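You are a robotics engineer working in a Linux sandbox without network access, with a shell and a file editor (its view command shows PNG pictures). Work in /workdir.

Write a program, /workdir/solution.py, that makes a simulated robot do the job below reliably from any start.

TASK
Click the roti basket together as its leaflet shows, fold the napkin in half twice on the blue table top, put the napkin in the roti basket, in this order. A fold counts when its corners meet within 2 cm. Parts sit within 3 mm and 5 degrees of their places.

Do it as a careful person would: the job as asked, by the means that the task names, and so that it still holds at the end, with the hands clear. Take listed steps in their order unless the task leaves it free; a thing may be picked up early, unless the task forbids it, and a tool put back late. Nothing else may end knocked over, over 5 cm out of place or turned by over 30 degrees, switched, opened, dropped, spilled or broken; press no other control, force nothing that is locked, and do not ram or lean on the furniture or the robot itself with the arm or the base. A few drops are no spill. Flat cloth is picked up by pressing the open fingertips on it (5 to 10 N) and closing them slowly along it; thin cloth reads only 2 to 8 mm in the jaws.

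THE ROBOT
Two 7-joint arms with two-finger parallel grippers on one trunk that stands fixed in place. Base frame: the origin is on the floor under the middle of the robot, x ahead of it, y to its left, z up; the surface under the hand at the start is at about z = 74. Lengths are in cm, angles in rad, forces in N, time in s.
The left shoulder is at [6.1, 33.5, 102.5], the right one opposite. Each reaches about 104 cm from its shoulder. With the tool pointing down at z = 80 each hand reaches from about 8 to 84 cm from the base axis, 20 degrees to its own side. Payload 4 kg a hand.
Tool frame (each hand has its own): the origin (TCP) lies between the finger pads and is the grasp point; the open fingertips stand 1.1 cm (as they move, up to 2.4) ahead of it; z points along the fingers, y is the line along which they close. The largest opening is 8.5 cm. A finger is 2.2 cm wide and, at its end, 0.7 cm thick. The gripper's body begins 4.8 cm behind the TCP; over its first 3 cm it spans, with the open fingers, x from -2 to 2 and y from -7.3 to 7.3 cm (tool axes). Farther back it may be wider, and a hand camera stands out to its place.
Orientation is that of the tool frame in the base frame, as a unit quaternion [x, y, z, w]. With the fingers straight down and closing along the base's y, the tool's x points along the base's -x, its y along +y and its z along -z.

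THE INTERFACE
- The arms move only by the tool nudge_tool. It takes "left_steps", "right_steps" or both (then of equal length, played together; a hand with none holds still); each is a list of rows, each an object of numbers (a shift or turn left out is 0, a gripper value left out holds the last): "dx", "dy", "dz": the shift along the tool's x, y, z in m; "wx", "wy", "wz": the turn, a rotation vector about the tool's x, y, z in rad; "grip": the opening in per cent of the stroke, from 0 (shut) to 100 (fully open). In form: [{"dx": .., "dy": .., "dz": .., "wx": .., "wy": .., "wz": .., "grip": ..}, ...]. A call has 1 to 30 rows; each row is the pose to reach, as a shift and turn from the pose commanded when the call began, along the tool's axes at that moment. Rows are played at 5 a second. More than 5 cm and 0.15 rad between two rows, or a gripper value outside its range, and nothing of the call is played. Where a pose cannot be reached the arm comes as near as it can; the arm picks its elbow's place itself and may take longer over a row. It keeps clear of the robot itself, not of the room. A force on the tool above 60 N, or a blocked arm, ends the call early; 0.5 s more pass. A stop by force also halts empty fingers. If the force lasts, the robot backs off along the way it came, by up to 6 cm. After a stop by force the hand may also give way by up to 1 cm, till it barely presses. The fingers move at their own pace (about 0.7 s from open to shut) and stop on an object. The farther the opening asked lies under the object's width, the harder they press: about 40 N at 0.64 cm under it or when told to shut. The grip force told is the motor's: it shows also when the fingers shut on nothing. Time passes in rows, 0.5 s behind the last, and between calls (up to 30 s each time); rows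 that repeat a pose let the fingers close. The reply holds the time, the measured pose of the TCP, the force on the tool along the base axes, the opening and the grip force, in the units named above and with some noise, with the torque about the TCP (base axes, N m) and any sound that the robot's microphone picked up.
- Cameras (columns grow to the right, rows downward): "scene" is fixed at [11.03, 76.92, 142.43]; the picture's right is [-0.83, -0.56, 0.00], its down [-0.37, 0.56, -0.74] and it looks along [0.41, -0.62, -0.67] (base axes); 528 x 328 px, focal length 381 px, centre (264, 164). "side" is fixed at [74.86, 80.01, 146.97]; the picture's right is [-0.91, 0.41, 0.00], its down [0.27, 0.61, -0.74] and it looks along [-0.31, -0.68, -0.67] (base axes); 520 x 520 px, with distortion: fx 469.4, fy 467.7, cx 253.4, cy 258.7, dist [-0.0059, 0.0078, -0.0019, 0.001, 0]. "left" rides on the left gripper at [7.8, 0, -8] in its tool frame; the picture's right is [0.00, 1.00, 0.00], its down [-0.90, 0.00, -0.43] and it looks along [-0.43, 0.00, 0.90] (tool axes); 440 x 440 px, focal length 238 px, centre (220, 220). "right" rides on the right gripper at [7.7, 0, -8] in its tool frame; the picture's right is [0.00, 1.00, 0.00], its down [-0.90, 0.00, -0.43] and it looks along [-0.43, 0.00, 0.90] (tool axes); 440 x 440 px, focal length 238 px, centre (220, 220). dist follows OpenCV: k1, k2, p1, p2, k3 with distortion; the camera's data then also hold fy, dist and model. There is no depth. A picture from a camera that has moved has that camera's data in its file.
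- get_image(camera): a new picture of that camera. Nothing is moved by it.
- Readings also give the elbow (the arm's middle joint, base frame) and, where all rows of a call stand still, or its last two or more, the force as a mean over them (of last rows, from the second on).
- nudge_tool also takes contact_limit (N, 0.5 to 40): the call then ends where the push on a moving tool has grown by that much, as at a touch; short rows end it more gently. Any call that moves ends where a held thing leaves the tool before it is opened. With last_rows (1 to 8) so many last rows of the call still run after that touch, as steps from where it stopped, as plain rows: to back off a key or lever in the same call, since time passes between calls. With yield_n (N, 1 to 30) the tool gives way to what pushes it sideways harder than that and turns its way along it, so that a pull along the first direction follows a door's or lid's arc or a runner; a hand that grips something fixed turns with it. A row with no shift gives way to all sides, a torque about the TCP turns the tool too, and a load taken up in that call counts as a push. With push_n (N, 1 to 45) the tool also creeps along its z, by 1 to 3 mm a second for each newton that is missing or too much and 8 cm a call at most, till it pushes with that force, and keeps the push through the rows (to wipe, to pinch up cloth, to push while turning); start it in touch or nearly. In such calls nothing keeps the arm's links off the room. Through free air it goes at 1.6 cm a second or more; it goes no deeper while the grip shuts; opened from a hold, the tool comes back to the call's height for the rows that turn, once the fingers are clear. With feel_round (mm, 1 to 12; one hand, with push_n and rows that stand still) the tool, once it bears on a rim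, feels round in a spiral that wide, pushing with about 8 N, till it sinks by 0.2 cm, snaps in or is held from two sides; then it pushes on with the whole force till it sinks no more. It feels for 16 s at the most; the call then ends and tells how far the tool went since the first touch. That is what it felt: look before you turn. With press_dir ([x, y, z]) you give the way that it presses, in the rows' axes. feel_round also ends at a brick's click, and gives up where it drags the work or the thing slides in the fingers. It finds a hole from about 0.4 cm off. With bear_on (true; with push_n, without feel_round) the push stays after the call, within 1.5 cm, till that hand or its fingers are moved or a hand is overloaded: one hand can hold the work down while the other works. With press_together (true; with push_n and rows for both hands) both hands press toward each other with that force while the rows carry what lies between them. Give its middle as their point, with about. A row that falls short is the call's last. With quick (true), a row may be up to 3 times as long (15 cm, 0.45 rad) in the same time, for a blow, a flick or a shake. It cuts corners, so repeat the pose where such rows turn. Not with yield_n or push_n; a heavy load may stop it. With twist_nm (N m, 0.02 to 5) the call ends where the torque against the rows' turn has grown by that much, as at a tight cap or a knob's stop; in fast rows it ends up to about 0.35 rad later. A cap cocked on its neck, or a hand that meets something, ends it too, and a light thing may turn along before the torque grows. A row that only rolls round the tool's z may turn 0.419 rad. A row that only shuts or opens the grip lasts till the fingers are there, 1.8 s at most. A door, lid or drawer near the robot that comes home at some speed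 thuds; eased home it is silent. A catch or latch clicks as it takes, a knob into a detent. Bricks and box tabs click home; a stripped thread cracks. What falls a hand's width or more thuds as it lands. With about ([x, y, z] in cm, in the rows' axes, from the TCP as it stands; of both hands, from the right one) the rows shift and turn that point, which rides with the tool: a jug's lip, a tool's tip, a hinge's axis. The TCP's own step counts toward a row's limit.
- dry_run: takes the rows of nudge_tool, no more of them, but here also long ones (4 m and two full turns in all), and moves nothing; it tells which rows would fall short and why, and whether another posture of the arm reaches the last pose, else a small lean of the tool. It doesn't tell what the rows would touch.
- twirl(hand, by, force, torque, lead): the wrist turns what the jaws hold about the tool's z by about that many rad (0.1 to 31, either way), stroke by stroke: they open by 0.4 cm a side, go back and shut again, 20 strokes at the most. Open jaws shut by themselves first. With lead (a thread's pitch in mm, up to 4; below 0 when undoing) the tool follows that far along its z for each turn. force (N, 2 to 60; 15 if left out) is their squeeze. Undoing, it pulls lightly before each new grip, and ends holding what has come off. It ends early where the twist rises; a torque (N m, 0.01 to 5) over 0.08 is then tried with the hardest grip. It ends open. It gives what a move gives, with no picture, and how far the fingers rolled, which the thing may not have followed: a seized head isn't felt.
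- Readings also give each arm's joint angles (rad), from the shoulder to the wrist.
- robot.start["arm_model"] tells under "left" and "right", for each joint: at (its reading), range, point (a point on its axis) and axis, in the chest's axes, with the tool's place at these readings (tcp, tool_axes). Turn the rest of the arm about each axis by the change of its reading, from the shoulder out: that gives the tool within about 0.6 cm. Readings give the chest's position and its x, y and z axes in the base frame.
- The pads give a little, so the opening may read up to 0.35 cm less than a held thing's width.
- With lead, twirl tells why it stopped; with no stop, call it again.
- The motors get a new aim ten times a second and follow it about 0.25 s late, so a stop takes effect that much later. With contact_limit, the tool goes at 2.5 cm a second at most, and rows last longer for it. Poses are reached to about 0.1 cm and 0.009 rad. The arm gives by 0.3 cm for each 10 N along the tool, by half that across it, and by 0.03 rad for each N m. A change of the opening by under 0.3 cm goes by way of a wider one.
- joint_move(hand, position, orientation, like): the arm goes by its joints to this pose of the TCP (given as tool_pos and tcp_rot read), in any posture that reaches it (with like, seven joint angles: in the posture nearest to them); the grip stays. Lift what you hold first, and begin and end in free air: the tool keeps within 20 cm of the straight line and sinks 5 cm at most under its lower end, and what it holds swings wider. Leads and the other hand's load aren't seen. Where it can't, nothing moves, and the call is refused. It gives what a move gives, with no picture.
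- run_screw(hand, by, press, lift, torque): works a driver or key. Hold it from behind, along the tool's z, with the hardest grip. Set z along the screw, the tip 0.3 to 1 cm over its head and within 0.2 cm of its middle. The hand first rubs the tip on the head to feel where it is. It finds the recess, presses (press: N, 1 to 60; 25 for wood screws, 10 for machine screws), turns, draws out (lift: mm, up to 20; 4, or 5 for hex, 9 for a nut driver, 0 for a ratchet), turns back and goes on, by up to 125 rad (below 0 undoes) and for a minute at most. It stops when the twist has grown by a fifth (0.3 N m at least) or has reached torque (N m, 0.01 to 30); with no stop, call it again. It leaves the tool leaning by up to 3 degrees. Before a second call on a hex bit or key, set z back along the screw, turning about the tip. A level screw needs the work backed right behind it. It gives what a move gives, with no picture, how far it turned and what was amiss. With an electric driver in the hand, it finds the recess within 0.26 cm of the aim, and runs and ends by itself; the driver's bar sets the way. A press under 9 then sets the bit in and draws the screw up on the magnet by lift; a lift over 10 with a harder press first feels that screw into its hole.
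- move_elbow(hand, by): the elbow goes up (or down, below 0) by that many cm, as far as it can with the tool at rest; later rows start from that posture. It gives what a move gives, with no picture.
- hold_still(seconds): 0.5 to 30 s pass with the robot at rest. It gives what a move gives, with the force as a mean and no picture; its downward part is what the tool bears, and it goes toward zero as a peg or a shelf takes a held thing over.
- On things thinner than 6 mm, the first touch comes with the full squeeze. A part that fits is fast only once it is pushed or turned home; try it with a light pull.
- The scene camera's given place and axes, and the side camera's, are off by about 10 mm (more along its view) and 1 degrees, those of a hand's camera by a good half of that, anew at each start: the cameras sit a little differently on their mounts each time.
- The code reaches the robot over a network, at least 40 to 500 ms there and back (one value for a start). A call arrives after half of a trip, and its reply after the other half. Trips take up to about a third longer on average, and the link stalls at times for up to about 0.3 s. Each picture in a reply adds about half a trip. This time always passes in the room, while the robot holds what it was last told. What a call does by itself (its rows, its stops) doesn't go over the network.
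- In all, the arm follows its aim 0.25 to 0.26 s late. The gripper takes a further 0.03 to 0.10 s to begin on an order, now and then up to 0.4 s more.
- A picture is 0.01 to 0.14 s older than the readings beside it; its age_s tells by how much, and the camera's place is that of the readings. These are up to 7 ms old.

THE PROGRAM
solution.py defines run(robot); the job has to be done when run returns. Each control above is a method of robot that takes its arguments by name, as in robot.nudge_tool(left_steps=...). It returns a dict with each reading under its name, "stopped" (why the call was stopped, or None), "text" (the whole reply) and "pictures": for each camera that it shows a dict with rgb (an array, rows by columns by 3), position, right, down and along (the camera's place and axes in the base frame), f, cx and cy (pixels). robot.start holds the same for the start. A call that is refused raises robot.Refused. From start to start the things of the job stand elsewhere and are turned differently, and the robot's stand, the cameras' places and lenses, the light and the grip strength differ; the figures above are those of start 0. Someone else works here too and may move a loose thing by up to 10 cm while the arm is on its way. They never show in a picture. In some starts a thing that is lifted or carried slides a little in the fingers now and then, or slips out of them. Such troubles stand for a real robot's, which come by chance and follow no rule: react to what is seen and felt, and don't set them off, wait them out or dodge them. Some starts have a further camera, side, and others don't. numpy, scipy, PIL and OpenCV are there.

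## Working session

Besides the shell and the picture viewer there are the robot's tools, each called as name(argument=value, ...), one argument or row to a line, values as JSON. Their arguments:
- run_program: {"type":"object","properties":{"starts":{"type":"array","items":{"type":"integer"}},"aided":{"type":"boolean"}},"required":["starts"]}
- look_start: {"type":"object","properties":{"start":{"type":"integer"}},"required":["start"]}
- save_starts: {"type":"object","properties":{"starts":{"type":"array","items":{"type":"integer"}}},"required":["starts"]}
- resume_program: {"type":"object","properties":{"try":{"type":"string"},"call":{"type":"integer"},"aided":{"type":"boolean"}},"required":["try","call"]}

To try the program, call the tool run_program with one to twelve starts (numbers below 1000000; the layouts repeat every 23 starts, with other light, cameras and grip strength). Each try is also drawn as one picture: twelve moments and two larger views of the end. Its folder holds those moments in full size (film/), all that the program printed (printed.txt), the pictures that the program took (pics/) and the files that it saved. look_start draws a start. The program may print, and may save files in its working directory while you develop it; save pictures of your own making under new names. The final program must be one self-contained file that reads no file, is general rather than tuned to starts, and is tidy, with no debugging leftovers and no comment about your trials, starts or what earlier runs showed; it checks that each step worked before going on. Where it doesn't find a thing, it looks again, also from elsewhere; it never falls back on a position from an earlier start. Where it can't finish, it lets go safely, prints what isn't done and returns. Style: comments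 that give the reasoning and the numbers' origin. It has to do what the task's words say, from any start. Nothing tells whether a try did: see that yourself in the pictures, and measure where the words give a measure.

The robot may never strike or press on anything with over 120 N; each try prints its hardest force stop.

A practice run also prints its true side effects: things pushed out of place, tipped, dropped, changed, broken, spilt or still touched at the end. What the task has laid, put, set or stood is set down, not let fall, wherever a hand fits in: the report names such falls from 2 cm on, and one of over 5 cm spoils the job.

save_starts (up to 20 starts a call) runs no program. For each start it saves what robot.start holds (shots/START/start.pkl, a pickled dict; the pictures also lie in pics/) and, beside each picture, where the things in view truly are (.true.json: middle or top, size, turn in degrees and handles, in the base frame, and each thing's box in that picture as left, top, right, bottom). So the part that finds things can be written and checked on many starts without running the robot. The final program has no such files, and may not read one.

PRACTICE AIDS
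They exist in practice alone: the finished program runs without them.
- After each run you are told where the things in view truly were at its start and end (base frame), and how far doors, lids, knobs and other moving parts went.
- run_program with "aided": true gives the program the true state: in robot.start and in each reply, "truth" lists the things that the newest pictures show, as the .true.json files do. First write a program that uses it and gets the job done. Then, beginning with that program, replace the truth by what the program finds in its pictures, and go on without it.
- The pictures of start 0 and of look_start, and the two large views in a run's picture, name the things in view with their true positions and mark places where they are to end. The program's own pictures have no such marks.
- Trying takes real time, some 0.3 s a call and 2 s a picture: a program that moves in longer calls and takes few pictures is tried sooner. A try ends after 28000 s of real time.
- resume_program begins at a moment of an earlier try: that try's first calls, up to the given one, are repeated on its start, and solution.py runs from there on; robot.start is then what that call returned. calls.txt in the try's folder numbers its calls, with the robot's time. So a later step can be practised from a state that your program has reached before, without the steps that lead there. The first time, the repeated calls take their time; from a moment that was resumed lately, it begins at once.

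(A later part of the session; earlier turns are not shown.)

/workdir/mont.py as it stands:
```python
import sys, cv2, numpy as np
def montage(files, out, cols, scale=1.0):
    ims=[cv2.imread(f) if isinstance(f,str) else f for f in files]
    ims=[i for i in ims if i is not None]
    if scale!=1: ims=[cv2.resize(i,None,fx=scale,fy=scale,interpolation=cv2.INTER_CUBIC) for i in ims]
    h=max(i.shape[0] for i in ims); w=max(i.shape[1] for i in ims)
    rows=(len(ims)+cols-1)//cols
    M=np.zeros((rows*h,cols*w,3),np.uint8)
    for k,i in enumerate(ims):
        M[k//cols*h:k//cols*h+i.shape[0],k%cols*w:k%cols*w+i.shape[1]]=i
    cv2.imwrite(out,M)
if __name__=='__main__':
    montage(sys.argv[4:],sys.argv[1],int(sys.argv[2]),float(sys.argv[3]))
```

run_program(
  starts=[0,2,4,5,7,8,11,12,14,15,16,19],
  aided=true,
)

```text
start 0: the program ran to its end; ended at 257 s after 95 calls; force stops 0; side effects: none; picture: runs/039_start0/film.png
truly, at the start (base frame, cm): roti basket middle [57.6, -37.9, 76.2], turned -93.0 degrees; steam grid middle [49.2, 22.5, 74.8], turned 91.0 degrees; steam grid middle [48.7, 42.1, 74.8], turned 159.0 degrees; basket handle middle [68.0, 33.8, 77.2], turned -90.0 degrees; rim trim middle [43.7, -29.8, 74.6], turned -89.0 degrees; basket handle middle [68.0, 26.8, 77.2], turned -90.0 degrees; rim trim middle [74.8, -32.1, 74.6], turned -77.0 degrees; napkin middle [57.6, -2.8, 74.0], its own corners [[41.2, 12.2, 74.1], [42.6, -18.0, 74.1], [73.0, -17.3, 74.2], [71.6, 13.0, 74.1]], 100% lying open; blue table top top [70.0, -6.7, 74.0], turned -90.0 degrees; roti basket top [57.6, -37.9, 75.2], turned -93.0 degrees; roti basket leaflet middle [86.2, 4.4, 87.3], turned -90.0 degrees
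truly, at the end (base frame, cm): roti basket middle [57.6, -37.9, 76.2], turned -93.0 degrees; steam grid middle [49.2, 22.6, 74.8], turned 91.0 degrees; steam grid middle [48.7, 42.1, 74.8], turned 159.0 degrees; basket handle middle [68.0, 33.8, 77.2], turned -90.0 degrees; rim trim middle [43.7, -29.8, 74.6], turned -89.0 degrees; basket handle middle [68.0, 26.8, 77.2], turned -90.0 degrees; rim trim middle [74.8, -32.1, 74.6], turned -77.0 degrees; napkin middle [48.5, 4.2, 74.3], its own corners [[52.3, 20.9, 75.3], [56.5, -8.5, 74.1], [57.5, -10.7, 74.1], [54.9, 19.1, 75.4]], 55% lying open; blue table top top [70.0, -6.7, 74.0], turned -90.0 degrees; roti basket top [57.6, -37.9, 75.2], turned -93.0 degrees

start 2: the program ran to its end; ended at 215 s after 95 calls; force stops 0; side effects: none; picture: runs/039_start2/film.png
truly, at the start (base frame, cm): roti basket middle [55.9, -33.5, 76.2], turned 85.0 degrees; steam grid middle [48.7, 18.9, 74.8], turned -91.0 degrees; steam grid middle [49.5, 39.0, 74.8], turned 68.0 degrees; basket handle middle [68.0, 33.8, 77.2], turned -90.0 degrees; rim trim middle [40.6, -25.5, 74.6], turned -97.0 degrees; basket handle middle [68.0, 26.8, 77.2], turned -90.0 degrees; rim trim middle [85.8, -35.1, 74.6], turned -177.0 degrees; napkin middle [56.3, 2.1, 74.1], its own corners [[39.9, 16.9, 74.9], [41.4, -13.2, 74.1], [71.7, -12.3, 74.2], [70.2, 17.9, 74.1]], 100% lying open; blue table top top [70.0, -6.7, 74.0], turned -90.0 degrees; roti basket top [55.9, -33.5, 75.2], turned 85.0 degrees
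truly, at the end (base frame, cm): roti basket middle [55.9, -33.5, 76.2], turned 85.0 degrees; steam grid middle [47.7, 21.8, 74.8], turned -88.0 degrees; steam grid middle [49.5, 39.0, 74.8], turned 68.0 degrees; basket handle middle [68.0, 33.8, 77.2], turned -90.0 degrees; rim trim middle [40.6, -25.5, 74.6], turned -97.0 degrees; basket handle middle [68.0, 26.8, 77.2], turned -90.0 degrees; rim trim middle [85.8, -35.1, 74.6], turned -177.0 degrees; napkin middle [46.2, 3.9, 74.3], its own corners [[53.7, 19.2, 75.0], [53.1, -10.6, 74.1], [53.5, -11.1, 74.2], [53.2, 18.7, 75.5]], 53% lying open; blue table top top [70.0, -6.7, 74.0], turned -90.0 degrees; roti basket top [55.9, -33.5, 75.2], turned 85.0 degrees

start 4: the program ran to its end; ended at 237 s after 95 calls; force stops 0; side effects: none; picture: runs/039_start4/film.png
truly, at the start (base frame, cm): roti basket middle [50.1, -39.2, 76.2], turned -90.0 degrees; steam grid middle [46.2, 17.3, 74.8], turned -70.0 degrees; steam grid middle [45.3, 33.1, 74.8], turned 93.0 degrees; basket handle middle [63.0, 28.7, 77.2], turned -90.0 degrees; rim trim middle [36.3, -37.0, 74.6], turned 87.0 degrees; basket handle middle [63.0, 21.8, 77.2], turned -90.0 degrees; rim trim middle [66.6, -32.6, 74.6], turned -75.0 degrees; napkin middle [52.6, -7.8, 74.0], its own corners [[36.3, 7.2, 74.1], [37.6, -23.1, 74.1], [68.0, -22.3, 74.2], [66.6, 7.9, 74.1]], 100% lying open; blue table top top [65.0, -11.7, 74.0], turned -90.0 degrees; roti basket top [50.1, -39.2, 75.2], turned -90.0 degrees; roti basket leaflet middle [86.1, -7.0, 87.3], turned -94.0 degrees
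truly, at the end (base frame, cm): roti basket middle [50.1, -39.2, 76.2], turned -90.0 degrees; steam grid middle [46.1, 17.3, 74.8], turned -70.0 degrees; steam grid middle [45.3, 33.1, 74.8], turned 93.0 degrees; basket handle middle [63.0, 28.7, 77.2], turned -90.0 degrees; rim trim middle [36.3, -37.0, 74.6], turned 87.0 degrees; basket handle middle [63.0, 21.8, 77.2], turned -90.0 degrees; rim trim middle [66.6, -32.6, 74.6], turned -75.0 degrees; napkin middle [42.3, 3.5, 74.5], its own corners [[49.9, 18.7, 75.6], [48.9, -11.0, 74.1], [49.5, -11.5, 74.2], [49.8, 18.1, 75.8]], 53% lying open; blue table top top [65.0, -11.7, 74.0], turned -90.0 degrees; roti basket top [50.1, -39.2, 75.2], turned -90.0 degrees

start 5: the program ran to its end; ended at 217 s after 95 calls; force stops 0; side effects: none; picture: runs/039_start5/film.png
truly, at the start (base frame, cm): roti basket middle [50.5, -26.1, 76.2], turned -97.0 degrees; steam grid middle [44.1, 32.6, 74.8], turned -93.0 degrees; steam grid middle [46.0, 51.4, 74.8], turned 115.0 degrees; basket handle middle [63.0, 43.8, 77.2], turned -90.0 degrees; rim trim middle [33.7, -25.5, 74.6], turned -94.0 degrees; basket handle middle [63.0, 36.8, 77.2], turned -90.0 degrees; rim trim middle [73.1, -18.4, 74.6], turned 63.0 degrees; napkin middle [52.6, 7.2, 74.0], its own corners [[36.2, 22.2, 74.1], [37.6, -8.0, 74.1], [68.0, -7.3, 74.2], [66.6, 23.0, 74.1]], 100% lying open; blue table top top [65.0, 3.3, 74.0], turned -90.0 degrees; roti basket top [50.5, -26.1, 75.2], turned -97.0 degrees; roti basket leaflet middle [83.1, 13.9, 87.3], turned -92.0 degrees
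truly, at the end (base frame, cm): roti basket middle [50.5, -26.1, 76.2], turned -97.0 degrees; steam grid middle [44.1, 32.6, 74.8], turned -93.0 degrees; steam grid middle [46.0, 51.4, 74.8], turned 115.0 degrees; basket handle middle [63.0, 43.8, 77.2], turned -90.0 degrees; rim trim middle [33.7, -25.5, 74.6], turned -94.0 degrees; basket handle middle [63.0, 36.8, 77.2], turned -90.0 degrees; rim trim middle [73.1, -18.4, 74.6], turned 63.0 degrees; napkin middle [42.9, 3.8, 74.2], its own corners [[50.1, 19.4, 74.1], [49.9, -10.8, 74.1], [50.4, -11.1, 74.3], [49.6, 19.1, 74.2]], 53% lying open; blue table top top [65.0, 3.3, 74.0], turned -90.0 degrees; roti basket top [50.5, -26.1, 75.2], turned -97.0 degrees

start 7: the program ran to its end; ended at 241 s after 95 calls; force stops 0; side effects: none; picture: runs/039_start7/film.png
truly, at the start (base frame, cm): roti basket middle [56.0, -37.8, 76.2], turned -85.0 degrees; steam grid middle [48.1, 22.2, 74.8], turned -60.0 degrees; steam grid middle [48.1, 43.8, 74.8], turned 41.0 degrees; basket handle middle [68.0, 33.8, 77.2], turned -90.0 degrees; rim trim middle [39.8, -30.0, 74.6], turned -91.0 degrees; basket handle middle [68.0, 26.8, 77.2], turned -90.0 degrees; rim trim middle [87.3, -27.1, 74.6], turned -20.0 degrees; napkin middle [54.3, -5.6, 74.0], its own corners [[39.2, 10.7, 74.1], [38.1, -19.5, 74.1], [68.4, -21.2, 74.2], [69.5, 9.0, 74.1]], 100% lying open; blue table top top [70.0, -6.7, 74.0], turned -90.0 degrees; roti basket top [56.0, -37.8, 75.2], turned -85.0 degrees
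truly, at the end (base frame, cm): roti basket middle [56.0, -37.8, 76.2], turned -85.0 degrees; steam grid middle [48.5, 22.3, 74.8], turned -60.0 degrees; steam grid middle [48.1, 43.8, 74.8], turned 41.0 degrees; basket handle middle [68.0, 33.8, 77.2], turned -90.0 degrees; rim trim middle [39.8, -30.0, 74.6], turned -91.0 degrees; basket handle middle [68.0, 26.8, 77.2], turned -90.0 degrees; rim trim middle [87.3, -27.1, 74.6], turned -20.0 degrees; napkin middle [44.3, 3.8, 74.3], its own corners [[51.4, 19.4, 75.0], [51.4, -10.8, 74.1], [51.9, -11.1, 74.3], [51.0, 19.0, 75.2]], 53% lying open; blue table top top [70.0, -6.7, 74.0], turned -90.0 degrees; roti basket top [56.0, -37.8, 75.2], turned -85.0 degrees

start 8: the program ran to its end; ended at 232 s after 95 calls; force stops 0; side effects: none; picture: runs/039_start8/film.png
truly, at the start (base frame, cm): roti basket middle [55.3, -37.9, 76.2], turned -90.0 degrees; steam grid middle [51.8, 19.1, 74.8], turned -90.0 degrees; steam grid middle [46.5, 36.4, 74.8], turned -9.0 degrees; basket handle middle [68.0, 33.7, 77.2], turned -90.0 degrees; rim trim middle [39.8, -34.9, 74.6], turned 95.0 degrees; basket handle middle [68.0, 26.8, 77.2], turned -90.0 degrees; rim trim middle [81.1, -35.7, 74.6], turned 75.0 degrees; napkin middle [56.2, -6.4, 74.0], its own corners [[39.5, 8.2, 74.1], [41.7, -22.0, 74.1], [72.0, -20.4, 74.2], [69.8, 9.8, 74.1]], 100% lying open; blue table top top [70.0, -6.7, 74.0], turned -90.0 degrees; roti basket top [55.3, -37.9, 75.2], turned -90.0 degrees; roti basket leaflet middle [87.4, -4.2, 87.3], turned -87.0 degrees
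truly, at the end (base frame, cm): roti basket middle [55.3, -37.9, 76.2], turned -90.0 degrees; steam grid middle [55.7, 20.2, 74.8], turned -63.0 degrees; steam grid middle [46.5, 36.4, 74.8], turned -9.0 degrees; basket handle middle [68.0, 33.7, 77.2], turned -90.0 degrees; rim trim middle [39.8, -34.9, 74.6], turned 95.0 degrees; basket handle middle [68.0, 26.8, 77.2], turned -90.0 degrees; rim trim middle [81.1, -35.7, 74.6], turned 75.0 degrees; napkin middle [47.2, 3.7, 74.3], its own corners [[54.2, 18.9, 75.4], [54.3, -10.8, 74.1], [54.7, -11.2, 74.3], [53.8, 18.8, 75.4]], 53% lying open; blue table top top [70.0, -6.7, 74.0], turned -90.0 degrees; roti basket top [55.3, -37.9, 75.2], turned -90.0 degrees

start 11: the program ran to its end; ended at 233 s after 95 calls; force stops 0; side effects: none; picture: runs/039_start11/film.png
truly, at the start (base frame, cm): roti basket middle [56.5, -42.2, 76.2], turned -90.0 degrees; steam grid middle [50.4, 16.7, 74.8], turned -67.0 degrees; steam grid middle [47.5, 33.9, 74.8], turned 103.0 degrees; basket handle middle [68.0, 23.8, 77.2], turned -90.0 degrees; rim trim middle [40.4, -42.8, 74.6], turned 113.0 degrees; basket handle middle [68.0, 16.8, 77.2], turned -90.0 degrees; rim trim middle [77.5, -39.5, 74.6], turned -149.0 degrees; napkin middle [57.1, -10.3, 74.0], its own corners [[40.1, 3.9, 74.1], [42.9, -26.2, 74.1], [73.1, -24.0, 74.2], [70.4, 6.2, 74.1]], 100% lying open; blue table top top [70.0, -16.7, 74.0], turned -90.0 degrees; roti basket top [56.5, -42.2, 75.2], turned -90.0 degrees; roti basket leaflet middle [89.7, -9.7, 87.3], turned -95.0 degrees
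truly, at the end (base frame, cm): roti basket middle [56.5, -42.2, 76.2], turned -90.0 degrees; steam grid middle [50.4, 16.7, 74.8], turned -67.0 degrees; steam grid middle [47.5, 33.9, 74.8], turned 103.0 degrees; basket handle middle [68.0, 23.8, 77.2], turned -90.0 degrees; rim trim middle [40.4, -42.8, 74.6], turned 113.0 degrees; basket handle middle [68.0, 16.8, 77.2], turned -90.0 degrees; rim trim middle [77.5, -39.5, 74.6], turned -149.0 degrees; napkin middle [48.3, 3.6, 74.5], its own corners [[55.7, 19.0, 75.0], [55.2, -11.0, 74.1], [55.5, -11.4, 74.3], [55.3, 18.5, 75.5]], 52% lying open; blue table top top [70.0, -16.7, 74.0], turned -90.0 degrees; roti basket top [56.5, -42.2, 75.2], turned -90.0 degrees

start 12: the program ran to its end; ended at 193 s after 95 calls; force stops 0; side effects: none; picture: runs/039_start12/film.png
truly, at the start (base frame, cm): roti basket middle [46.4, -38.0, 76.2], turned -88.0 degrees; steam grid middle [44.6, 21.8, 74.8], turned -89.0 degrees; steam grid middle [47.0, 40.4, 74.8], turned 30.0 degrees; basket handle middle [63.0, 28.8, 77.2], turned -90.0 degrees; rim trim middle [32.2, -18.4, 74.6], turned -92.0 degrees; basket handle middle [63.0, 21.8, 77.2], turned -90.0 degrees; rim trim middle [73.0, -46.6, 74.6], turned 46.0 degrees; napkin middle [52.6, -7.8, 74.0], its own corners [[36.3, 7.2, 74.1], [37.6, -23.0, 74.1], [68.0, -22.3, 74.2], [66.6, 8.0, 74.1]], 100% lying open; blue table top top [65.0, -11.7, 74.0], turned -90.0 degrees; roti basket top [46.4, -38.0, 75.2], turned -88.0 degrees; roti basket leaflet middle [83.7, -14.1, 87.3], turned -101.0 degrees
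truly, at the end (base frame, cm): roti basket middle [46.4, -38.0, 76.2], turned -88.0 degrees; steam grid middle [44.7, 21.9, 74.8], turned -88.0 degrees; steam grid middle [47.0, 40.4, 74.8], turned 30.0 degrees; basket handle middle [63.0, 28.8, 77.2], turned -90.0 degrees; rim trim middle [32.2, -18.4, 74.6], turned -92.0 degrees; basket handle middle [63.0, 21.8, 77.2], turned -90.0 degrees; rim trim middle [73.0, -46.6, 74.6], turned 46.0 degrees; napkin middle [42.6, 3.6, 74.3], its own corners [[50.1, 19.0, 75.0], [49.7, -10.8, 74.1], [50.0, -11.3, 74.3], [49.5, 18.6, 75.5]], 52% lying open; blue table top top [65.0, -11.7, 74.0], turned -90.0 degrees; roti basket top [46.4, -38.0, 75.2], turned -88.0 degrees

start 14: the program ran to its end; ended at 216 s after 95 calls; force stops 0; side effects: none; picture: runs/039_start14/film.png
truly, at the start (base frame, cm): roti basket middle [54.9, -37.8, 76.2], turned -91.0 degrees; steam grid middle [49.6, 18.0, 74.8], turned -91.0 degrees; steam grid middle [44.6, 41.9, 74.8], turned 164.0 degrees; basket handle middle [68.0, 33.8, 77.2], turned -90.0 degrees; rim trim middle [40.0, -38.3, 74.6], turned 99.0 degrees; basket handle middle [68.0, 26.8, 77.2], turned -90.0 degrees; rim trim middle [76.6, -38.0, 74.6], turned 167.0 degrees; napkin middle [57.6, -2.8, 74.0], its own corners [[41.2, 12.2, 74.1], [42.6, -18.0, 74.1], [73.0, -17.3, 74.2], [71.6, 13.0, 74.1]], 100% lying open; blue table top top [70.0, -6.7, 74.0], turned -90.0 degrees; roti basket top [54.9, -37.8, 75.2], turned -91.0 degrees
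truly, at the end (base frame, cm): roti basket middle [54.9, -37.8, 76.2], turned -91.0 degrees; steam grid middle [49.6, 18.0, 74.8], turned -91.0 degrees; steam grid middle [44.6, 41.9, 74.8], turned 164.0 degrees; basket handle middle [68.0, 33.8, 77.2], turned -90.0 degrees; rim trim middle [40.0, -38.3, 74.6], turned 99.0 degrees; basket handle middle [68.0, 26.8, 77.2], turned -90.0 degrees; rim trim middle [76.6, -38.0, 74.6], turned 167.0 degrees; napkin middle [48.5, 4.5, 74.5], its own corners [[55.9, 20.6, 74.9], [57.9, -9.3, 74.1], [55.0, -10.1, 74.3], [52.8, 19.4, 76.4]], 52% lying open; blue table top top [70.0, -6.7, 74.0], turned -90.0 degrees; roti basket top [54.9, -37.8, 75.2], turned -91.0 degrees

start 15: the program ran to its end; ended at 218 s after 95 calls; force stops 0; side effects: none; picture: runs/039_start15/film.png
truly, at the start (base frame, cm): roti basket middle [49.7, -37.9, 76.2], turned 80.0 degrees; steam grid middle [42.2, 23.5, 74.8], turned -92.0 degrees; steam grid middle [53.6, 42.8, 74.8], turned 76.0 degrees; basket handle middle [63.0, 33.8, 77.2], turned -90.0 degrees; rim trim middle [34.3, -39.1, 74.6], turned -83.0 degrees; basket handle middle [63.0, 26.8, 77.2], turned -90.0 degrees; rim trim middle [68.8, -33.6, 74.6], turned 103.0 degrees; napkin middle [52.8, -1.0, 74.0], its own corners [[36.4, 14.0, 74.1], [37.8, -16.2, 74.1], [68.2, -15.4, 74.2], [66.8, 14.8, 74.1]], 100% lying open; blue table top top [65.0, -6.7, 74.0], turned -90.0 degrees; roti basket top [49.7, -37.9, 75.2], turned 80.0 degrees
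truly, at the end (base frame, cm): roti basket middle [49.7, -37.9, 76.2], turned 80.0 degrees; steam grid middle [42.2, 23.5, 74.8], turned -92.0 degrees; steam grid middle [53.6, 42.8, 74.8], turned 76.0 degrees; basket handle middle [63.0, 33.8, 77.2], turned -90.0 degrees; rim trim middle [34.3, -39.1, 74.6], turned -83.0 degrees; basket handle middle [63.0, 26.8, 77.2], turned -90.0 degrees; rim trim middle [68.8, -33.6, 74.6], turned 103.0 degrees; napkin middle [44.4, 3.3, 74.2], its own corners [[50.2, 20.4, 75.5], [52.2, -9.6, 74.1], [48.8, -13.8, 74.1], [53.4, 16.0, 74.1]], 55% lying open; blue table top top [65.0, -6.7, 74.0], turned -90.0 degrees; roti basket top [49.7, -37.9, 75.2], turned 80.0 degrees

start 16: the program ran to its end; ended at 214 s after 95 calls; force stops 0; side effects: none; picture: runs/039_start16/film.png
truly, at the start (base frame, cm): roti basket middle [56.0, -35.2, 76.2], turned -90.0 degrees; steam grid middle [49.5, 22.1, 74.8], turned -84.0 degrees; steam grid middle [51.3, 41.0, 74.8], turned -135.0 degrees; basket handle middle [68.0, 33.8, 77.2], turned -90.0 degrees; rim trim middle [42.8, -43.3, 74.6], turned 87.0 degrees; basket handle middle [68.0, 26.8, 77.2], turned -90.0 degrees; rim trim middle [85.1, -36.2, 74.6], turned -23.0 degrees; napkin middle [54.3, -2.8, 74.0], its own corners [[40.0, 14.2, 74.1], [37.5, -15.9, 74.1], [67.6, -19.1, 74.2], [70.2, 11.0, 74.1]], 100% lying open; blue table top top [70.0, -6.7, 74.0], turned -90.0 degrees; roti basket top [56.0, -35.2, 75.2], turned -90.0 degrees
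truly, at the end (base frame, cm): roti basket middle [56.0, -35.2, 76.2], turned -90.0 degrees; steam grid middle [49.5, 22.1, 74.8], turned -84.0 degrees; steam grid middle [51.3, 41.0, 74.8], turned -135.0 degrees; basket handle middle [68.0, 33.8, 77.2], turned -90.0 degrees; rim trim middle [42.8, -43.3, 74.6], turned 87.0 degrees; basket handle middle [68.0, 26.8, 77.2], turned -90.0 degrees; rim trim middle [85.1, -36.2, 74.6], turned -23.0 degrees; napkin middle [44.1, 3.8, 74.3], its own corners [[51.1, 19.4, 75.0], [51.3, -10.7, 74.1], [51.6, -11.1, 74.3], [50.8, 18.8, 75.5]], 52% lying open; blue table top top [70.0, -6.7, 74.0], turned -90.0 degrees; roti basket top [56.0, -35.2, 75.2], turned -90.0 degrees

start 19: the program ran to its end; ended at 214 s after 95 calls; force stops 0; side effects: none; picture: runs/039_start19/film.png
truly, at the start (base frame, cm): roti basket middle [57.4, -40.6, 76.2], turned -91.0 degrees; steam grid middle [47.0, 16.4, 74.8], turned -97.0 degrees; steam grid middle [53.0, 35.0, 74.8], turned 16.0 degrees; basket handle middle [68.0, 28.7, 77.2], turned -90.0 degrees; rim trim middle [42.7, -36.6, 74.6], turned -90.0 degrees; basket handle middle [68.0, 21.8, 77.2], turned -90.0 degrees; rim trim middle [58.7, -25.5, 74.6], turned -7.0 degrees; napkin middle [57.6, -7.8, 74.0], its own corners [[41.3, 7.2, 74.1], [42.6, -23.1, 74.1], [73.0, -22.3, 74.2], [71.6, 7.9, 74.1]], 100% lying open; blue table top top [70.0, -11.7, 74.0], turned -90.0 degrees; roti basket top [57.4, -40.6, 75.2], turned -91.0 degrees; roti basket leaflet middle [85.8, -3.3, 87.3], turned -96.0 degrees
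truly, at the end (base frame, cm): roti basket middle [57.4, -40.6, 76.2], turned -91.0 degrees; steam grid middle [47.0, 16.4, 74.8], turned -97.0 degrees; steam grid middle [53.0, 35.0, 74.8], turned 16.0 degrees; basket handle middle [68.0, 28.7, 77.2], turned -90.0 degrees; rim trim middle [42.7, -36.6, 74.6], turned -90.0 degrees; basket handle middle [68.0, 21.8, 77.2], turned -90.0 degrees; rim trim middle [58.7, -25.5, 74.6], turned -7.0 degrees; napkin middle [47.5, 3.8, 74.5], its own corners [[53.9, 19.6, 74.9], [54.9, -10.6, 74.1], [55.3, -11.0, 74.3], [53.8, 19.1, 75.0]], 52% lying open; blue table top top [70.0, -11.7, 74.0], turned -90.0 degrees; roti basket top [57.4, -40.6, 75.2], turned -91.0 degrees
```

```bash
cd /workdir && grep -H "^PIN" runs/039_start*/log.txt | sed 's/runs.039_start//; s/.log.txt:PIN//' | sort -k2,3 -s | cut -c1-100
```

```text
0 m0 F7 W4.2 dt 6.2 L 4.4 2.0 R 1.9 1.7 op 0.21 0.15 gf 31.0 len0 30.4 30.4
11 m0 F7 W4.2 dt 6.3 L 1.7 1.9 R 1.9 1.4 op 0.19 0.21 gf 21.8 len0 30.0 30.0
12 m0 F7 W4.2 dt 6.2 L 1.8 2.0 R 2.1 1.6 op 0.21 0.21 gf 21.1 len0 30.3 30.4
14 m0 F7 W4.2 dt 4.9 L -0.0 1.4 R 1.8 1.6 op 0.2 0.14 gf 41.8 len0 26.5 26.9
15 m0 F7 W4.2 dt 6.5 L 0.4 0.6 R -0.2 1.7 op 0.22 0.16 gf 31.0 len0 23.6 27.3
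16 m0 F7 W4.2 dt 8.8 L 1.9 1.7 R 1.8 1.6 op 0.2 0.22 gf 11.6 len0 29.9 30.1
19 m0 F7 W4.2 dt 9.8 L 1.5 1.3 R 1.9 1.5 op 0.25 0.17 gf 5.5 len0 29.2 30.0
2 m0 F7 W4.2 dt 8.9 L 1.4 1.6 R 2.0 1.4 op 0.18 0.24 gf 9.9 len0 29.2 30.0
4 m0 F7 W4.2 dt 9.2 L 1.6 1.8 R 1.8 1.5 op 0.22 0.19 gf 16.7 len0 29.8 30.0
5 m0 F7 W4.2 dt 6.1 L 1.6 1.8 R 1.9 1.6 op 0.16 0.2 gf 32.1 len0 30.0 30.1
7 m0 F7 W4.2 dt 14.2 L 1.7 1.6 R 2.0 1.5 op 0.22 0.2 gf 5.8 len0 29.7 30.0
8 m0 F7 W4.2 dt 9.1 L 1.8 1.7 R 2.1 1.4 op 0.2 0.21 gf 22.8 len0 29.9 29.9
0 m1 F5 W4.2 dt 10.9 L -0.6 1.7 R 1.9 1.1 op 0.23 0.16 gf 39.7 len0 26.3 29.8
11 m1 F5 W4.2 dt 5.4 L 1.4 1.8 R 1.7 1.4 op 0.19 0.23 gf 21.8 len0 29.7 29.9
12 m1 F5 W4.2 dt 10.0 L 1.4 1.3 R 1.8 1.7 op 0.39 0.18 gf 2.0 len0 29.2 30.1
14 m1 F5 W4.2 dt 4.8 L -0.9 2.3 R 1.6 1.5 op 0.19 0.16 gf 42.2 len0 26.5 30.0
15 m1 F5 W4.2 dt 5.0 L 3.9 4.4 R 2.3 1.9 op 0.18 0.2 gf 31.1 len0 30.4 30.4
16 m1 F5 W4.2 dt 9.9 L 1.6 1.8 R 1.7 1.6 op 0.2 0.17 gf 11.2 len0 29.8 30.0
19 m1 F5 W4.2 dt 14.8 L 1.7 2.0 R 1.7 1.7 op 0.2 0.2 gf 14.1 len0 30.1 30.1
2 m1 F5 W4.2 dt 10.4 L 1.3 2.0 R 1.8 1.6 op 0.19 0.47 gf 20.9 len0 29.6 30.1
4 m1 F5 W4.2 dt 5.8 L 1.5 1.7 R 1.8 1.3 op 0.21 0.16 gf 40.0 len0 29.8 29.8
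5 m1 F5 W4.2 dt 4.5 L 1.5 1.7 R 1.8 1.6 op 0.2 0.23 gf 32.2 len0 29.7 30.1
7 m1 F5 W4.2 dt 19.7 L 1.6 1.9 R 1.9 1.6 op 0.28 0.18 gf 5.7 len0 30.0 30.0
8 m1 F5 W4.2 dt 18.9 L 1.4 2.0 R 1.8 1.5 op 0.22 0.21 gf 33.6 len0 29.9 29.9
0 m1 F7 W4.2 dt 14.5 L -0.7 1.7 R 1.3 1.2 op 0.18 0.2 gf 20.3 len0 26.0 29.5
0 m1 F7 W4.2 dt 12.1 L 0.5 2.0 R 0.8 0.3 op 0.19 0.18 gf 39.8 len0 26.3 27.9
11 m1 F7 W4.2 dt 8.9 L 1.7 1.7 R 1.8 1.4 op 0.22 0.22 gf 7.3 len0 29.8 29.8
11 m1 F7 W4.2 dt 10.3 L 1.3 1.1 R 1.9 1.5 op 0.25 0.21 gf 3.8 len0 28.9 30.1
12 m1 F7 W4.2 dt 8.6 L 1.5 1.7 R 2.0 1.5 op 0.24 0.2 gf 4.2 len0 29.7 30.2
12 m1 F7 W4.2 dt 6.0 L 1.3 2.0 R 2.0 1.5 op 0.2 0.19 gf 21.1 len0 29.7 30.1
14 m1 F7 W4.2 dt 10.0 L -0.1 1.6 R -0.2 0.9 op 0.2 0.15 gf 10.8 len0 26.8 24.8
14 m1 F7 W4.2 dt 9.0 L -0.2 1.5 R -0.2 0.4 op 0.2 0.15 gf 41.3 len0 26.4 24.8
15 m1 F7 W4.2 dt 10.4 L -0.0 0.5 R -0.1 1.5 op 0.2 0.16 gf 31.2 len0 23.6 27.0
15 m1 F7 W4.2 dt 9.8 L 1.8 -1.0 R -0.7 2.5 op 0.21 0.21 gf 10.2 len0 26.0 27.1
16 m1 F7 W4.2 dt 6.0 L 1.5 1.9 R 1.8 1.4 op 0.23 0.21 gf 32.0 len0 30.0 29.9
16 m1 F7 W4.2 dt 10.7 L 1.6 1.8 R 2.0 1.5 op 0.22 0.2 gf 14.8 len0 29.9 30.1
19 m1 F7 W4.2 dt 6.1 L 1.8 1.9 R 2.2 1.6 op 0.18 0.2 gf 22.5 len0 30.3 30.4
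19 m1 F7 W4.2 dt 10.6 L 1.5 1.3 R 1.8 1.6 op 0.27 0.21 gf 4.8 len0 29.2 30.1
2 m1 F7 W4.2 dt 8.7 L 1.4 1.8 R 1.9 1.5 op 0.19 0.2 gf 9.3 len0 29.4 30.0
2 m1 F7 W4.2 dt 10.8 L 0.8 1.7 R 2.0 1.3 op 0.21 0.43 gf 16.5 len0 28.9 29.9
4 m1 F7 W4.2 dt 6.2 L 1.5 1.9 R 2.0 1.5 op 0.2 0.16 gf 39.7 len0 29.8 30.0
4 m1 F7 W4.2 dt 20.3 L 1.5 1.9 R 1.9 1.4 op 0.2 0.18 gf 40.2 len0 29.9 30.0
5 m1 F7 W4.2 dt 4.3 L 1.6 1.9 R 1.8 1.5 op 0.21 0.21 gf 25.9 len0 29.9 30.0
5 m1 F7 W4.2 dt 6.5 L 1.6 2.1 R 2.0 1.4 op 0.2 0.21 gf 31.9 len0 30.1 30.0
7 m1 F7 W4.2 dt 10.7 L 1.8 2.0 R 2.1 1.6 op 0.19 0.19 gf 8.1 len0 30.3 30.3
7 m1 F7 W4.2 dt 10.3 L 1.5 1.9 R 1.8 1.5 op 0.18 0.17 gf 10.6 len0 29.8 29.9
8 m1 F7 W4.2 dt 4.1 L 1.8 1.9 R 1.9 1.5 op 0.2 0.2 gf 33.6 len0 30.1 30.0
8 m1 F7 W4.2 dt 6.3 L 1.6 1.9 R 2.1 1.3 op 0.21 0.21 gf 33.9 len0 29.7 30.0
0 m1 F9.5 W4.2 dt 4.1 L -0.3 2.0 R 0.9 1.0 op 0.23 0.19 gf 23.6 len0 26.6 29.0
11 m1 F9.5 W4.2 dt 10.6 L 1.7 1.2 R 2.0 1.5 op 0.43 0.22 gf 3.7 len0 29.1 30.2
12 m1 F9.5 W4.2 dt 10.5 L 1.5 1.4 R 1.9 1.4 op 0.22 0.23 gf 21.0 len0 28.9 30.0
14 m1 F9.5 W4.2 dt 10.5 L -0.2 1.9 R 1.5 1.0 op 0.19 0.16 gf 42.0 len0 26.6 29.5
15 m1 F9.5 W4.2 dt 8.7 L 1.0 0.4 R -0.7 1.9 op 0.2 0.21 gf 8.6 len0 24.4 27.8
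16 m1 F9.5 W4.2 dt 9.1 L 1.9 1.9 R 2.1 1.6 op 0.26 0.18 gf 7.5 len0 30.4 30.3
19 m1 F9.5 W4.2 dt 8.8 L 1.8 1.4 R 1.9 1.4 op 0.53 0.32 gf 4.4 len0 29.5 29.9
2 m1 F9.5 W4.2 dt 8.7 L 1.5 1.1 R 2.1 1.5 op 0.25 0.19 gf 5.8 len0 28.9 30.2
4 m1 F9.5 W4.2 dt 10.9 L 1.8 2.0 R 2.1 1.6 op 0.17 0.23 gf 39.9 len0 30.3 30.4
5 m1 F9.5 W4.2 dt 10.0 L 1.7 2.0 R 1.9 1.6 op 0.21 0.2 gf 31.6 len0 30.2 30.1
7 m1 F9.5 W4.2 dt 10.6 L 1.8 1.8 R 1.9 1.6 op 0.2 0.29 gf 25.6 len0 30.0 30.1
8 m1 F9.5 W4.2 dt 6.1 L 1.4 2.1 R 2.0 1.4 op 0.19 0.19 gf 33.7 len0 29.9 29.9
0 m2 F5 W4.2 dt 13.3 L -0.4 1.8 R 1.1 0.9 op 0.23 0.17 gf 39.9 len0 26.4 28.7
11 m2 F5 W4.2 dt 8.3 L 1.7 2.0 R 2.1 1.6 op 0.19 0.2 gf 21.8 len0 30.4 30.3
12 m2 F5 W4.2 dt 8.4 L 1.3 2.0 R 2.1 1.1 op 0.2 0.21 gf 20.8 len0 29.7 29.9
14 m2 F5 W4.2 dt 13.0 L -0.2 1.8 R 0.5 2.4 op 0.22 0.18 gf 41.7 len0 26.7 28.6
15 m2 F5 W4.2 dt 8.0 L 0.5 0.3 R -0.3 2.1 op 0.18 0.17 gf 30.0 len0 23.5 28.0
16 m2 F5 W4.2 dt 13.0 L 1.6 1.8 R 2.0 1.5 op 0.17 0.2 gf 31.8 len0 29.9 30.1
19 m2 F5 W4.2 dt 8.6 L 1.3 1.4 R 1.9 1.6 op 0.2 0.17 gf 22.4 len0 29.2 30.2
2 m2 F5 W4.2 dt 13.0 L 1.1 1.6 R 2.0 1.4 op 0.22 0.18 gf 20.9 len0 29.0 30.1
4 m2 F5 W4.2 dt 12.7 L 1.6 2.1 R 2.0 1.4 op 0.2 0.14 gf 40.0 len0 30.1 30.1
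5 m2 F5 W4.2 dt 13.5 L 1.8 2.1 R 1.8 1.8 op 0.2 0.21 gf 31.6 len0 30.4 30.4
7 m2 F5 W4.2 dt 18.1 L 1.6 1.9 R 1.7 1.5 op 0.2 0.21 gf 26.0 len0 30.0 29.9
8 m2 F5 W4.2 dt 17.5 L 1.4 2.0 R 1.9 1.3 op 0.18 0.22 gf 33.6 len0 29.9 29.8
0 m2 F7 W4.2 dt 13.9 L -1.0 2.0 R 1.5 1.2 op 0.2 0.17 gf 39.8 len0 26.3 29.7
11 m2 F7 W4.2 dt 13.5 L 1.6 1.9 R 1.9 1.5 op 0.21 0.18 gf 22.0 len0 29.9 30.0
12 m2 F7 W4.2 dt 13.0 L 1.5 1.8 R 1.9 1.5 op 0.15 0.21 gf 21.1 len0 29.8 30.0
14 m2 F7 W4.2 dt 13.1 L 3.4 2.0 R 2.0 1.6 op 0.2 0.17 gf 42.1 len0 30.4 30.4
15 m2 F7 W4.2 dt 12.9 L 0.4 1.8 R -0.4 1.5 op 0.22 0.19 gf 30.6 len0 24.5 27.0
16 m2 F7 W4.2 dt 8.3 L 1.6 2.0 R 1.6 1.3 op 0.22 0.19 gf 31.4 len0 30.1 29.6
19 m2 F7 W4.2 dt 8.4 L 1.6 1.7 R 1.8 1.6 op 0.21 0.2 gf 21.5 len0 29.9 30.2
2 m2 F7 W4.2 dt 9.1 L 1.8 2.2 R 2.1 1.5 op 0.21 0.2 gf 20.2 len0 30.3 30.3
4 m2 F7 W4.2 dt 13.3 L 1.3 2.0 R 1.9 1.5 op 0.21 0.17 gf 39.8 len0 29.8 30.0
5 m2 F7 W4.2 dt 13.5 L 1.5 2.0 R 1.8 1.5 op 0.19 0.23 gf 32.1 len0 30.0 30.0
7 m2 F7 W4.2 dt 12.8 L 1.6 1.8 R 1.9 1.7 op 0.21 0.22 gf 25.9 len0 29.8 30.2
8 m2 F7 W4.2 dt 9.1 L 1.7 2.1 R 1.9 1.8 op 0.19 0.21 gf 33.6 len0 30.3 30.3
```

```bash
cd /workdir && for s in 0 2 4 5 7 8 11 12 14 15 16 19; do echo "# $s"; grep -h "^LAY" runs/039_start$s/log.txt | cut -c1-60| tr '\n' ' '; echo; done; grep -h "^HANG" runs/039_start{0,5,14,15}/log.txt
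```

```text
# 0
LAY 0 [-1.5  1.3] [-0.5  1.3] [ 9.33 13.23 13.73 10.83] LAY 1 [-2.   1.6] [-0.5  1.7] [ 8.93 13.23 13.73 10.93] LAY 0 [-2.1  1.7] [-0.6  1.8] [ 9.03 13.23 13.83 11.13] LAY 1 [-2.5  1.8] [-1.   2.2] [ 8.83 12.83 13.83 11.33] 
# 2
LAY 0 [-1.3  0.9] [-0.3  1. ] [10.73 13.53 13.83 12.03] LAY 1 [-1.1  0.9] [-0.4  0.9] [10.63 13.53 13.93 11.73] LAY 0 [0.3 0.6] [-0.2  0.7] [13.03 13.43 13.63 12.73] LAY 1 [0.5 0.4] [-0.4  0.5] [13.33 13.33 13.73 12.83] 
# 4
LAY 0 [0.3 0.5] [-0.5  0.4] [13.33 12.93 13.43 13.03] LAY 1 [0.3 0.5] [-0.5  0.5] [13.43 13.03 13.53 13.13] LAY 0 [0.4 0.6] [-0.4  0.5] [13.53 13.13 13.53 13.13] LAY 1 [0.2 0.5] [-0.7  0.5] [13.13 12.83 13.53 12.93] 
# 5
LAY 1 [0.5 0.3] [-0.4  0.2] [13.19 13.29 13.69 12.69] LAY 0 [0.6 0.3] [-0.4  0.3] [13.49 13.19 13.59 12.89] LAY 1 [0.4 0.3] [-0.5  0.3] [13.19 13.19 13.69 12.79] LAY 0 [0.5 0.3] [-0.5  0.3] [13.39 13.19 13.69 12.89] 
# 7
LAY 1 [0.5 0.5] [-0.2  0.3] [13.07 13.47 13.67 12.57] LAY 0 [0.4 0.4] [-0.3  0.3] [12.97 13.37 13.67 12.57] LAY 1 [0.4 0.4] [-0.3  0.3] [13.07 13.37 13.67 12.67] LAY 0 [0.5 0.3] [-0.4  0.3] [13.17 13.27 13.67 12.67] 
# 8
LAY 0 [0.6 0.2] [-0.2  0.6] [13.71 13.31 13.51 13.11] LAY 1 [0.5 0.1] [-0.4  0.4] [13.51 13.21 13.61 13.01] LAY 0 [0.3 0.1] [-0.2  0.6] [13.21 13.41 13.61 12.91] LAY 1 [0.5 0.1] [-0.4  0.4] [13.21 13.31 13.71 12.71] 
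# 11
LAY 1 [0.3 0.5] [-0.3  0.5] [13.42 13.52 13.82 13.12] LAY 0 [0.5 0.4] [-0.3  0.3] [13.52 13.42 13.72 13.02] LAY 1 [0.4 0.5] [-0.3  0.5] [13.32 13.42 13.72 12.92] LAY 0 [0.3 0.4] [-0.3  0.4] [13.32 13.42 13.72 13.02] 
# 12
LAY 0 [0.6 0.5] [-0.3  0.4] [13.29 13.29 13.59 12.69] LAY 1 [0.6 0.5] [-0.3  0.3] [13.29 13.29 13.59 12.69] LAY 0 [0.5 0.5] [-0.4  0.3] [13.59 13.29 13.69 13.09] LAY 1 [0.6 0.4] [-0.3  0.4] [13.19 13.39 13.69 12.59] 
# 14
LAY 0 [2.1 1.2] [2.8 1.1] [11.84 14.94 12.14  9.74] LAY 1 [2.8 1.3] [2.9 1. ] [11.74 15.04 12.14  8.94] LAY 0 [2.2 1.2] [2.7 1.1] [12.04 14.84 12.14  9.84] LAY 1 [3.1 1.2] [2.8 0.8] [12.04 14.84 12.04  8.94] 
# 15
LAY 1 [-3.1  4. ] [3.1 3.9] [11.88 13.58 10.48 14.98] LAY 0 [-3.2  4.2] [3.3 4.1] [11.58 13.98 10.68 14.78] LAY 1 [-3.4  4.3] [3.2 4.2] [11.48 13.78 10.58 14.88] LAY 0 [-3.2  4.4] [3.6 4.2] [11.88 13.88 10.28 15.08] 
# 16
LAY 0 [0.4 0.5] [-0.6  0.4] [13.2 13.2 13.8 12.8] LAY 1 [0.2 0.4] [-0.5  0.4] [13.  13.2 13.7 12.8] LAY 0 [0.3 0.5] [-0.4  0.4] [13.1 13.4 13.8 12.8] LAY 1 [0.4 0.5] [-0.3  0.4] [13.1 13.3 13.6 12.7] 
# 19
LAY 1 [0.4 0.4] [-0.4  0.4] [12.99 13.49 13.89 12.59] LAY 0 [0.1 0.5] [-0.3  0.4] [12.59 13.49 13.79 12.49] LAY 1 [0.2 0.4] [-0.3  0.4] [12.79 13.39 13.69 12.59] LAY 0 [0.2 0.5] [-0.3  0.4] [12.59 13.49 13.79 12.39] 
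HANG [80.  76.9 76.8 79. ] [-1.47 -0.57  0.33  1.63]
HANG [80.5 77.8 77.7 79.6] [-1.27 -0.47  0.63  1.23]
HANG [80.5 77.5 77.5 79.6] [-1.37 -0.47  0.33  1.53]
HANG [80.7 77.5 77.5 79.7] [-0.87 -0.27  0.53  1.73]
HANG [76.9 77.2 77.1 77.5] [-0.91 -0.91 -0.11  0.99]
HANG [77.4 77.6 77.5 78. ] [-0.91 -0.71 -0.21  1.29]
HANG [77.3 77.6 77.5 77.9] [-0.61 -0.91  0.19  0.79]
HANG [77.4 77.5 77.4 78.1] [ 0.09 -0.91 -0.41  1.79]
HANG [75.7 75.7 78.7 78.9] [-0.56 -1.56 -0.46  0.94]
HANG [75.9 75.9 79.  78.9] [ 0.24 -0.76  0.64  0.44]
HANG [76.1 75.9 78.9 79.5] [ 1.24 -0.66  0.14  0.54]
HANG [75.8 76.1 79.1 79.1] [ 0.94 -0.86  0.14  0.84]
HANG [78.7 76.  80.6 75.7] [ 0.08 -3.62  4.08  0.58]
HANG [79.2 76.7 81.  76.2] [ 0.48 -3.52  3.38  0.88]
HANG [79.  77.4 80.9 75.9] [ 0.68 -3.82  3.18  0.88]
HANG [79.  77.5 81.  76. ] [-0.12 -3.72  3.08  0.48]
```

```bash
cd /workdir && python mont.py tmp.png 4 0.8 runs/039_start{0,14,15,5}/00[13]_p*_l.png runs/039_start{0,14,15,5}/007_p*_l.png runs/039_start{0,14,15,5}/005_p*_l.png; ls runs/039_start0 | head -30
```

```text
001_pre_l.pkl
001_pre_l.png
002_pre_r.pkl
002_pre_r.png
003_post_l.pkl
003_post_l.png
004_post_r.pkl
004_post_r.png
005_pre_l.pkl
005_pre_l.png
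006_pre_r.pkl
006_pre_r.png
007_post_l.pkl
007_post_l.png
008_post_r.pkl
008_post_r.png
calls.txt
film
film.png
log.txt
pics
printed.txt
solution.py
```

View /workdir/tmp.png

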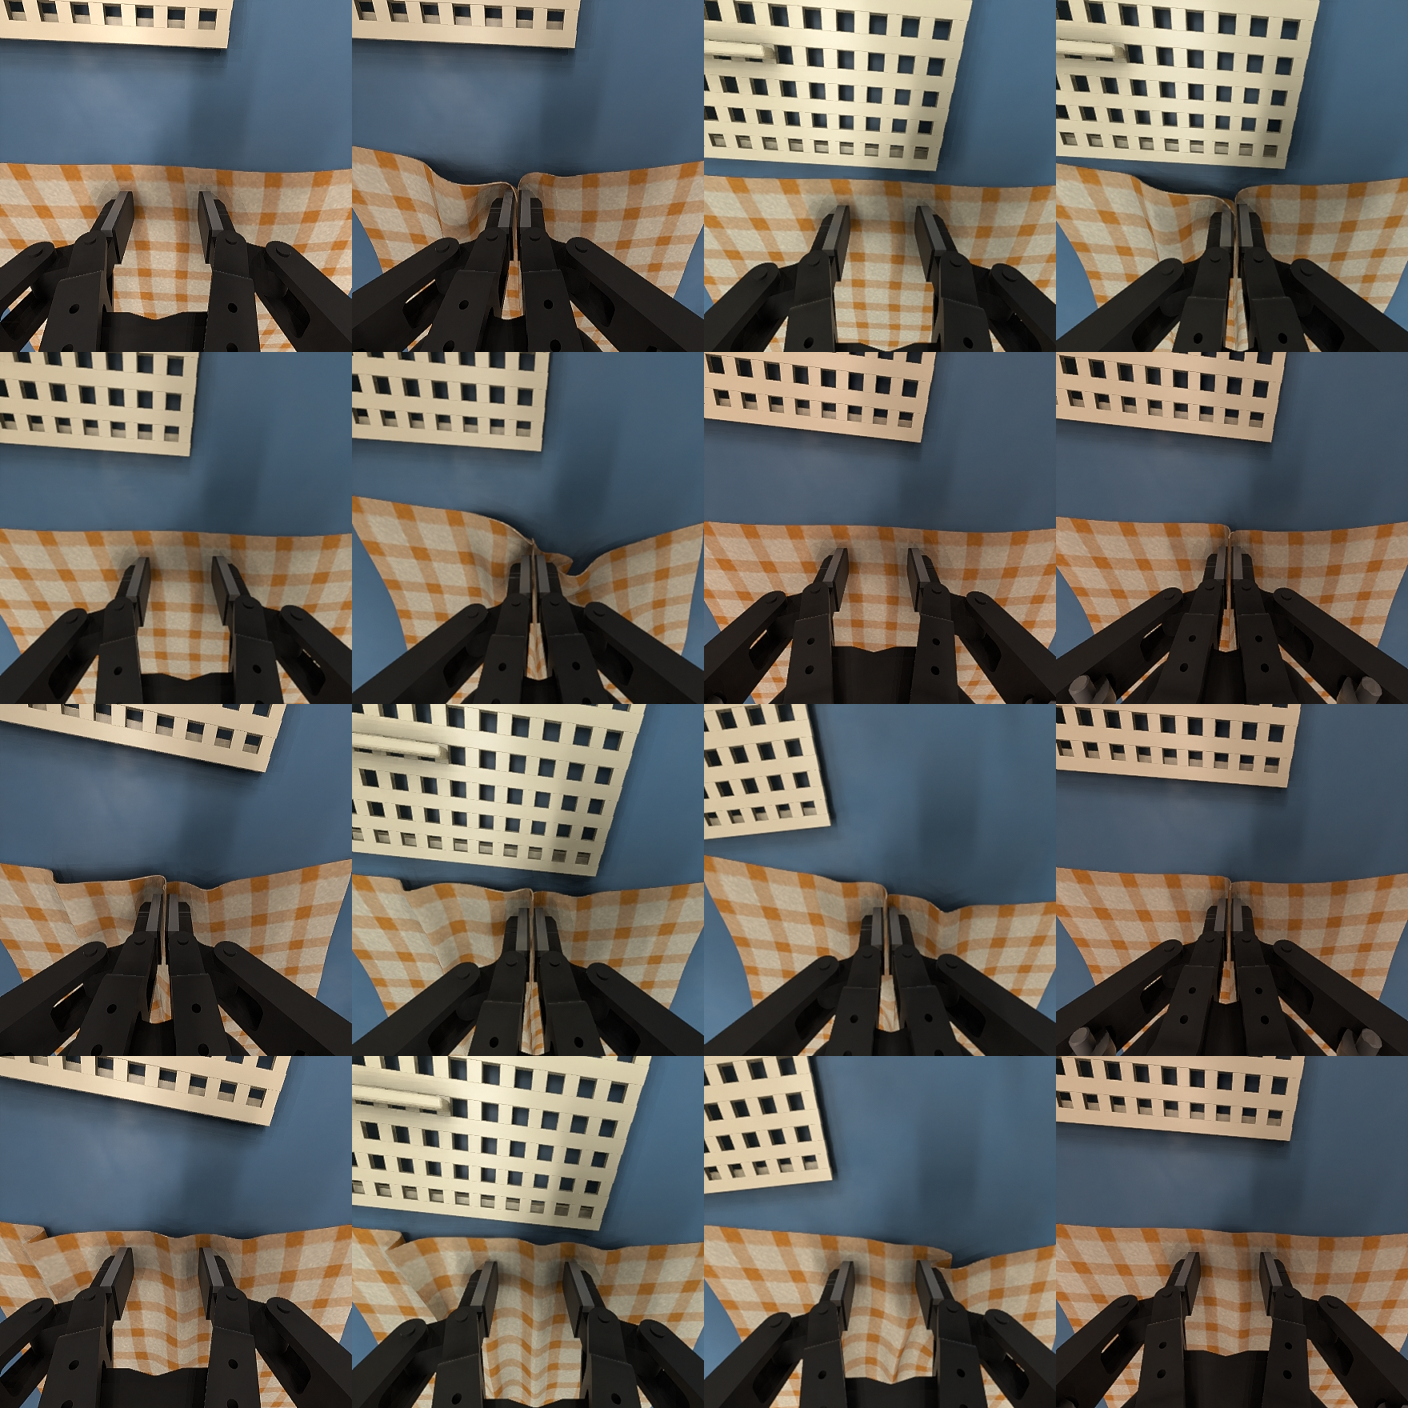

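```bash
cd /workdir && ls runs/039_start0/pics | head -14 | tr '\n' ' '; head -16 runs/039_start0/calls.txt | cut -c1-200; python - <<'E'
import cv2,glob
from mont import montage
L=[]
for s in (0,14,15,5):
    f=sorted(glob.glob(f'runs/039_start{s}/pics/*scene.png'))
    for k in (0,1,2):
        L.append(cv2.imread(f[k])[70:240,150:390])
montage(L,'tmp.png',3,2.2)
E
```

```text
000_left.json 000_left.png 000_right.json 000_right.png 000_scene.json 000_scene.png 000_side.json 000_side.png 005_scene.json 005_scene.png 013_left.json 013_left.png 014_right.json 014_right.png 1 8.6 s joint_move
2 17.8 s joint_move
3 18.2 s get_image
4 22.7 s nudge_tool
5 27.0 s nudge_tool
6 28.3 s nudge_tool
7 29.6 s nudge_tool
8 32.1 s nudge_tool
9 32.5 s get_image
10 33.1 s get_image
11 38.3 s nudge_tool
12 39.6 s nudge_tool
13 40.0 s get_image
14 40.6 s get_image
15 41.2 s get_image
16 45.0 s nudge_tool
```

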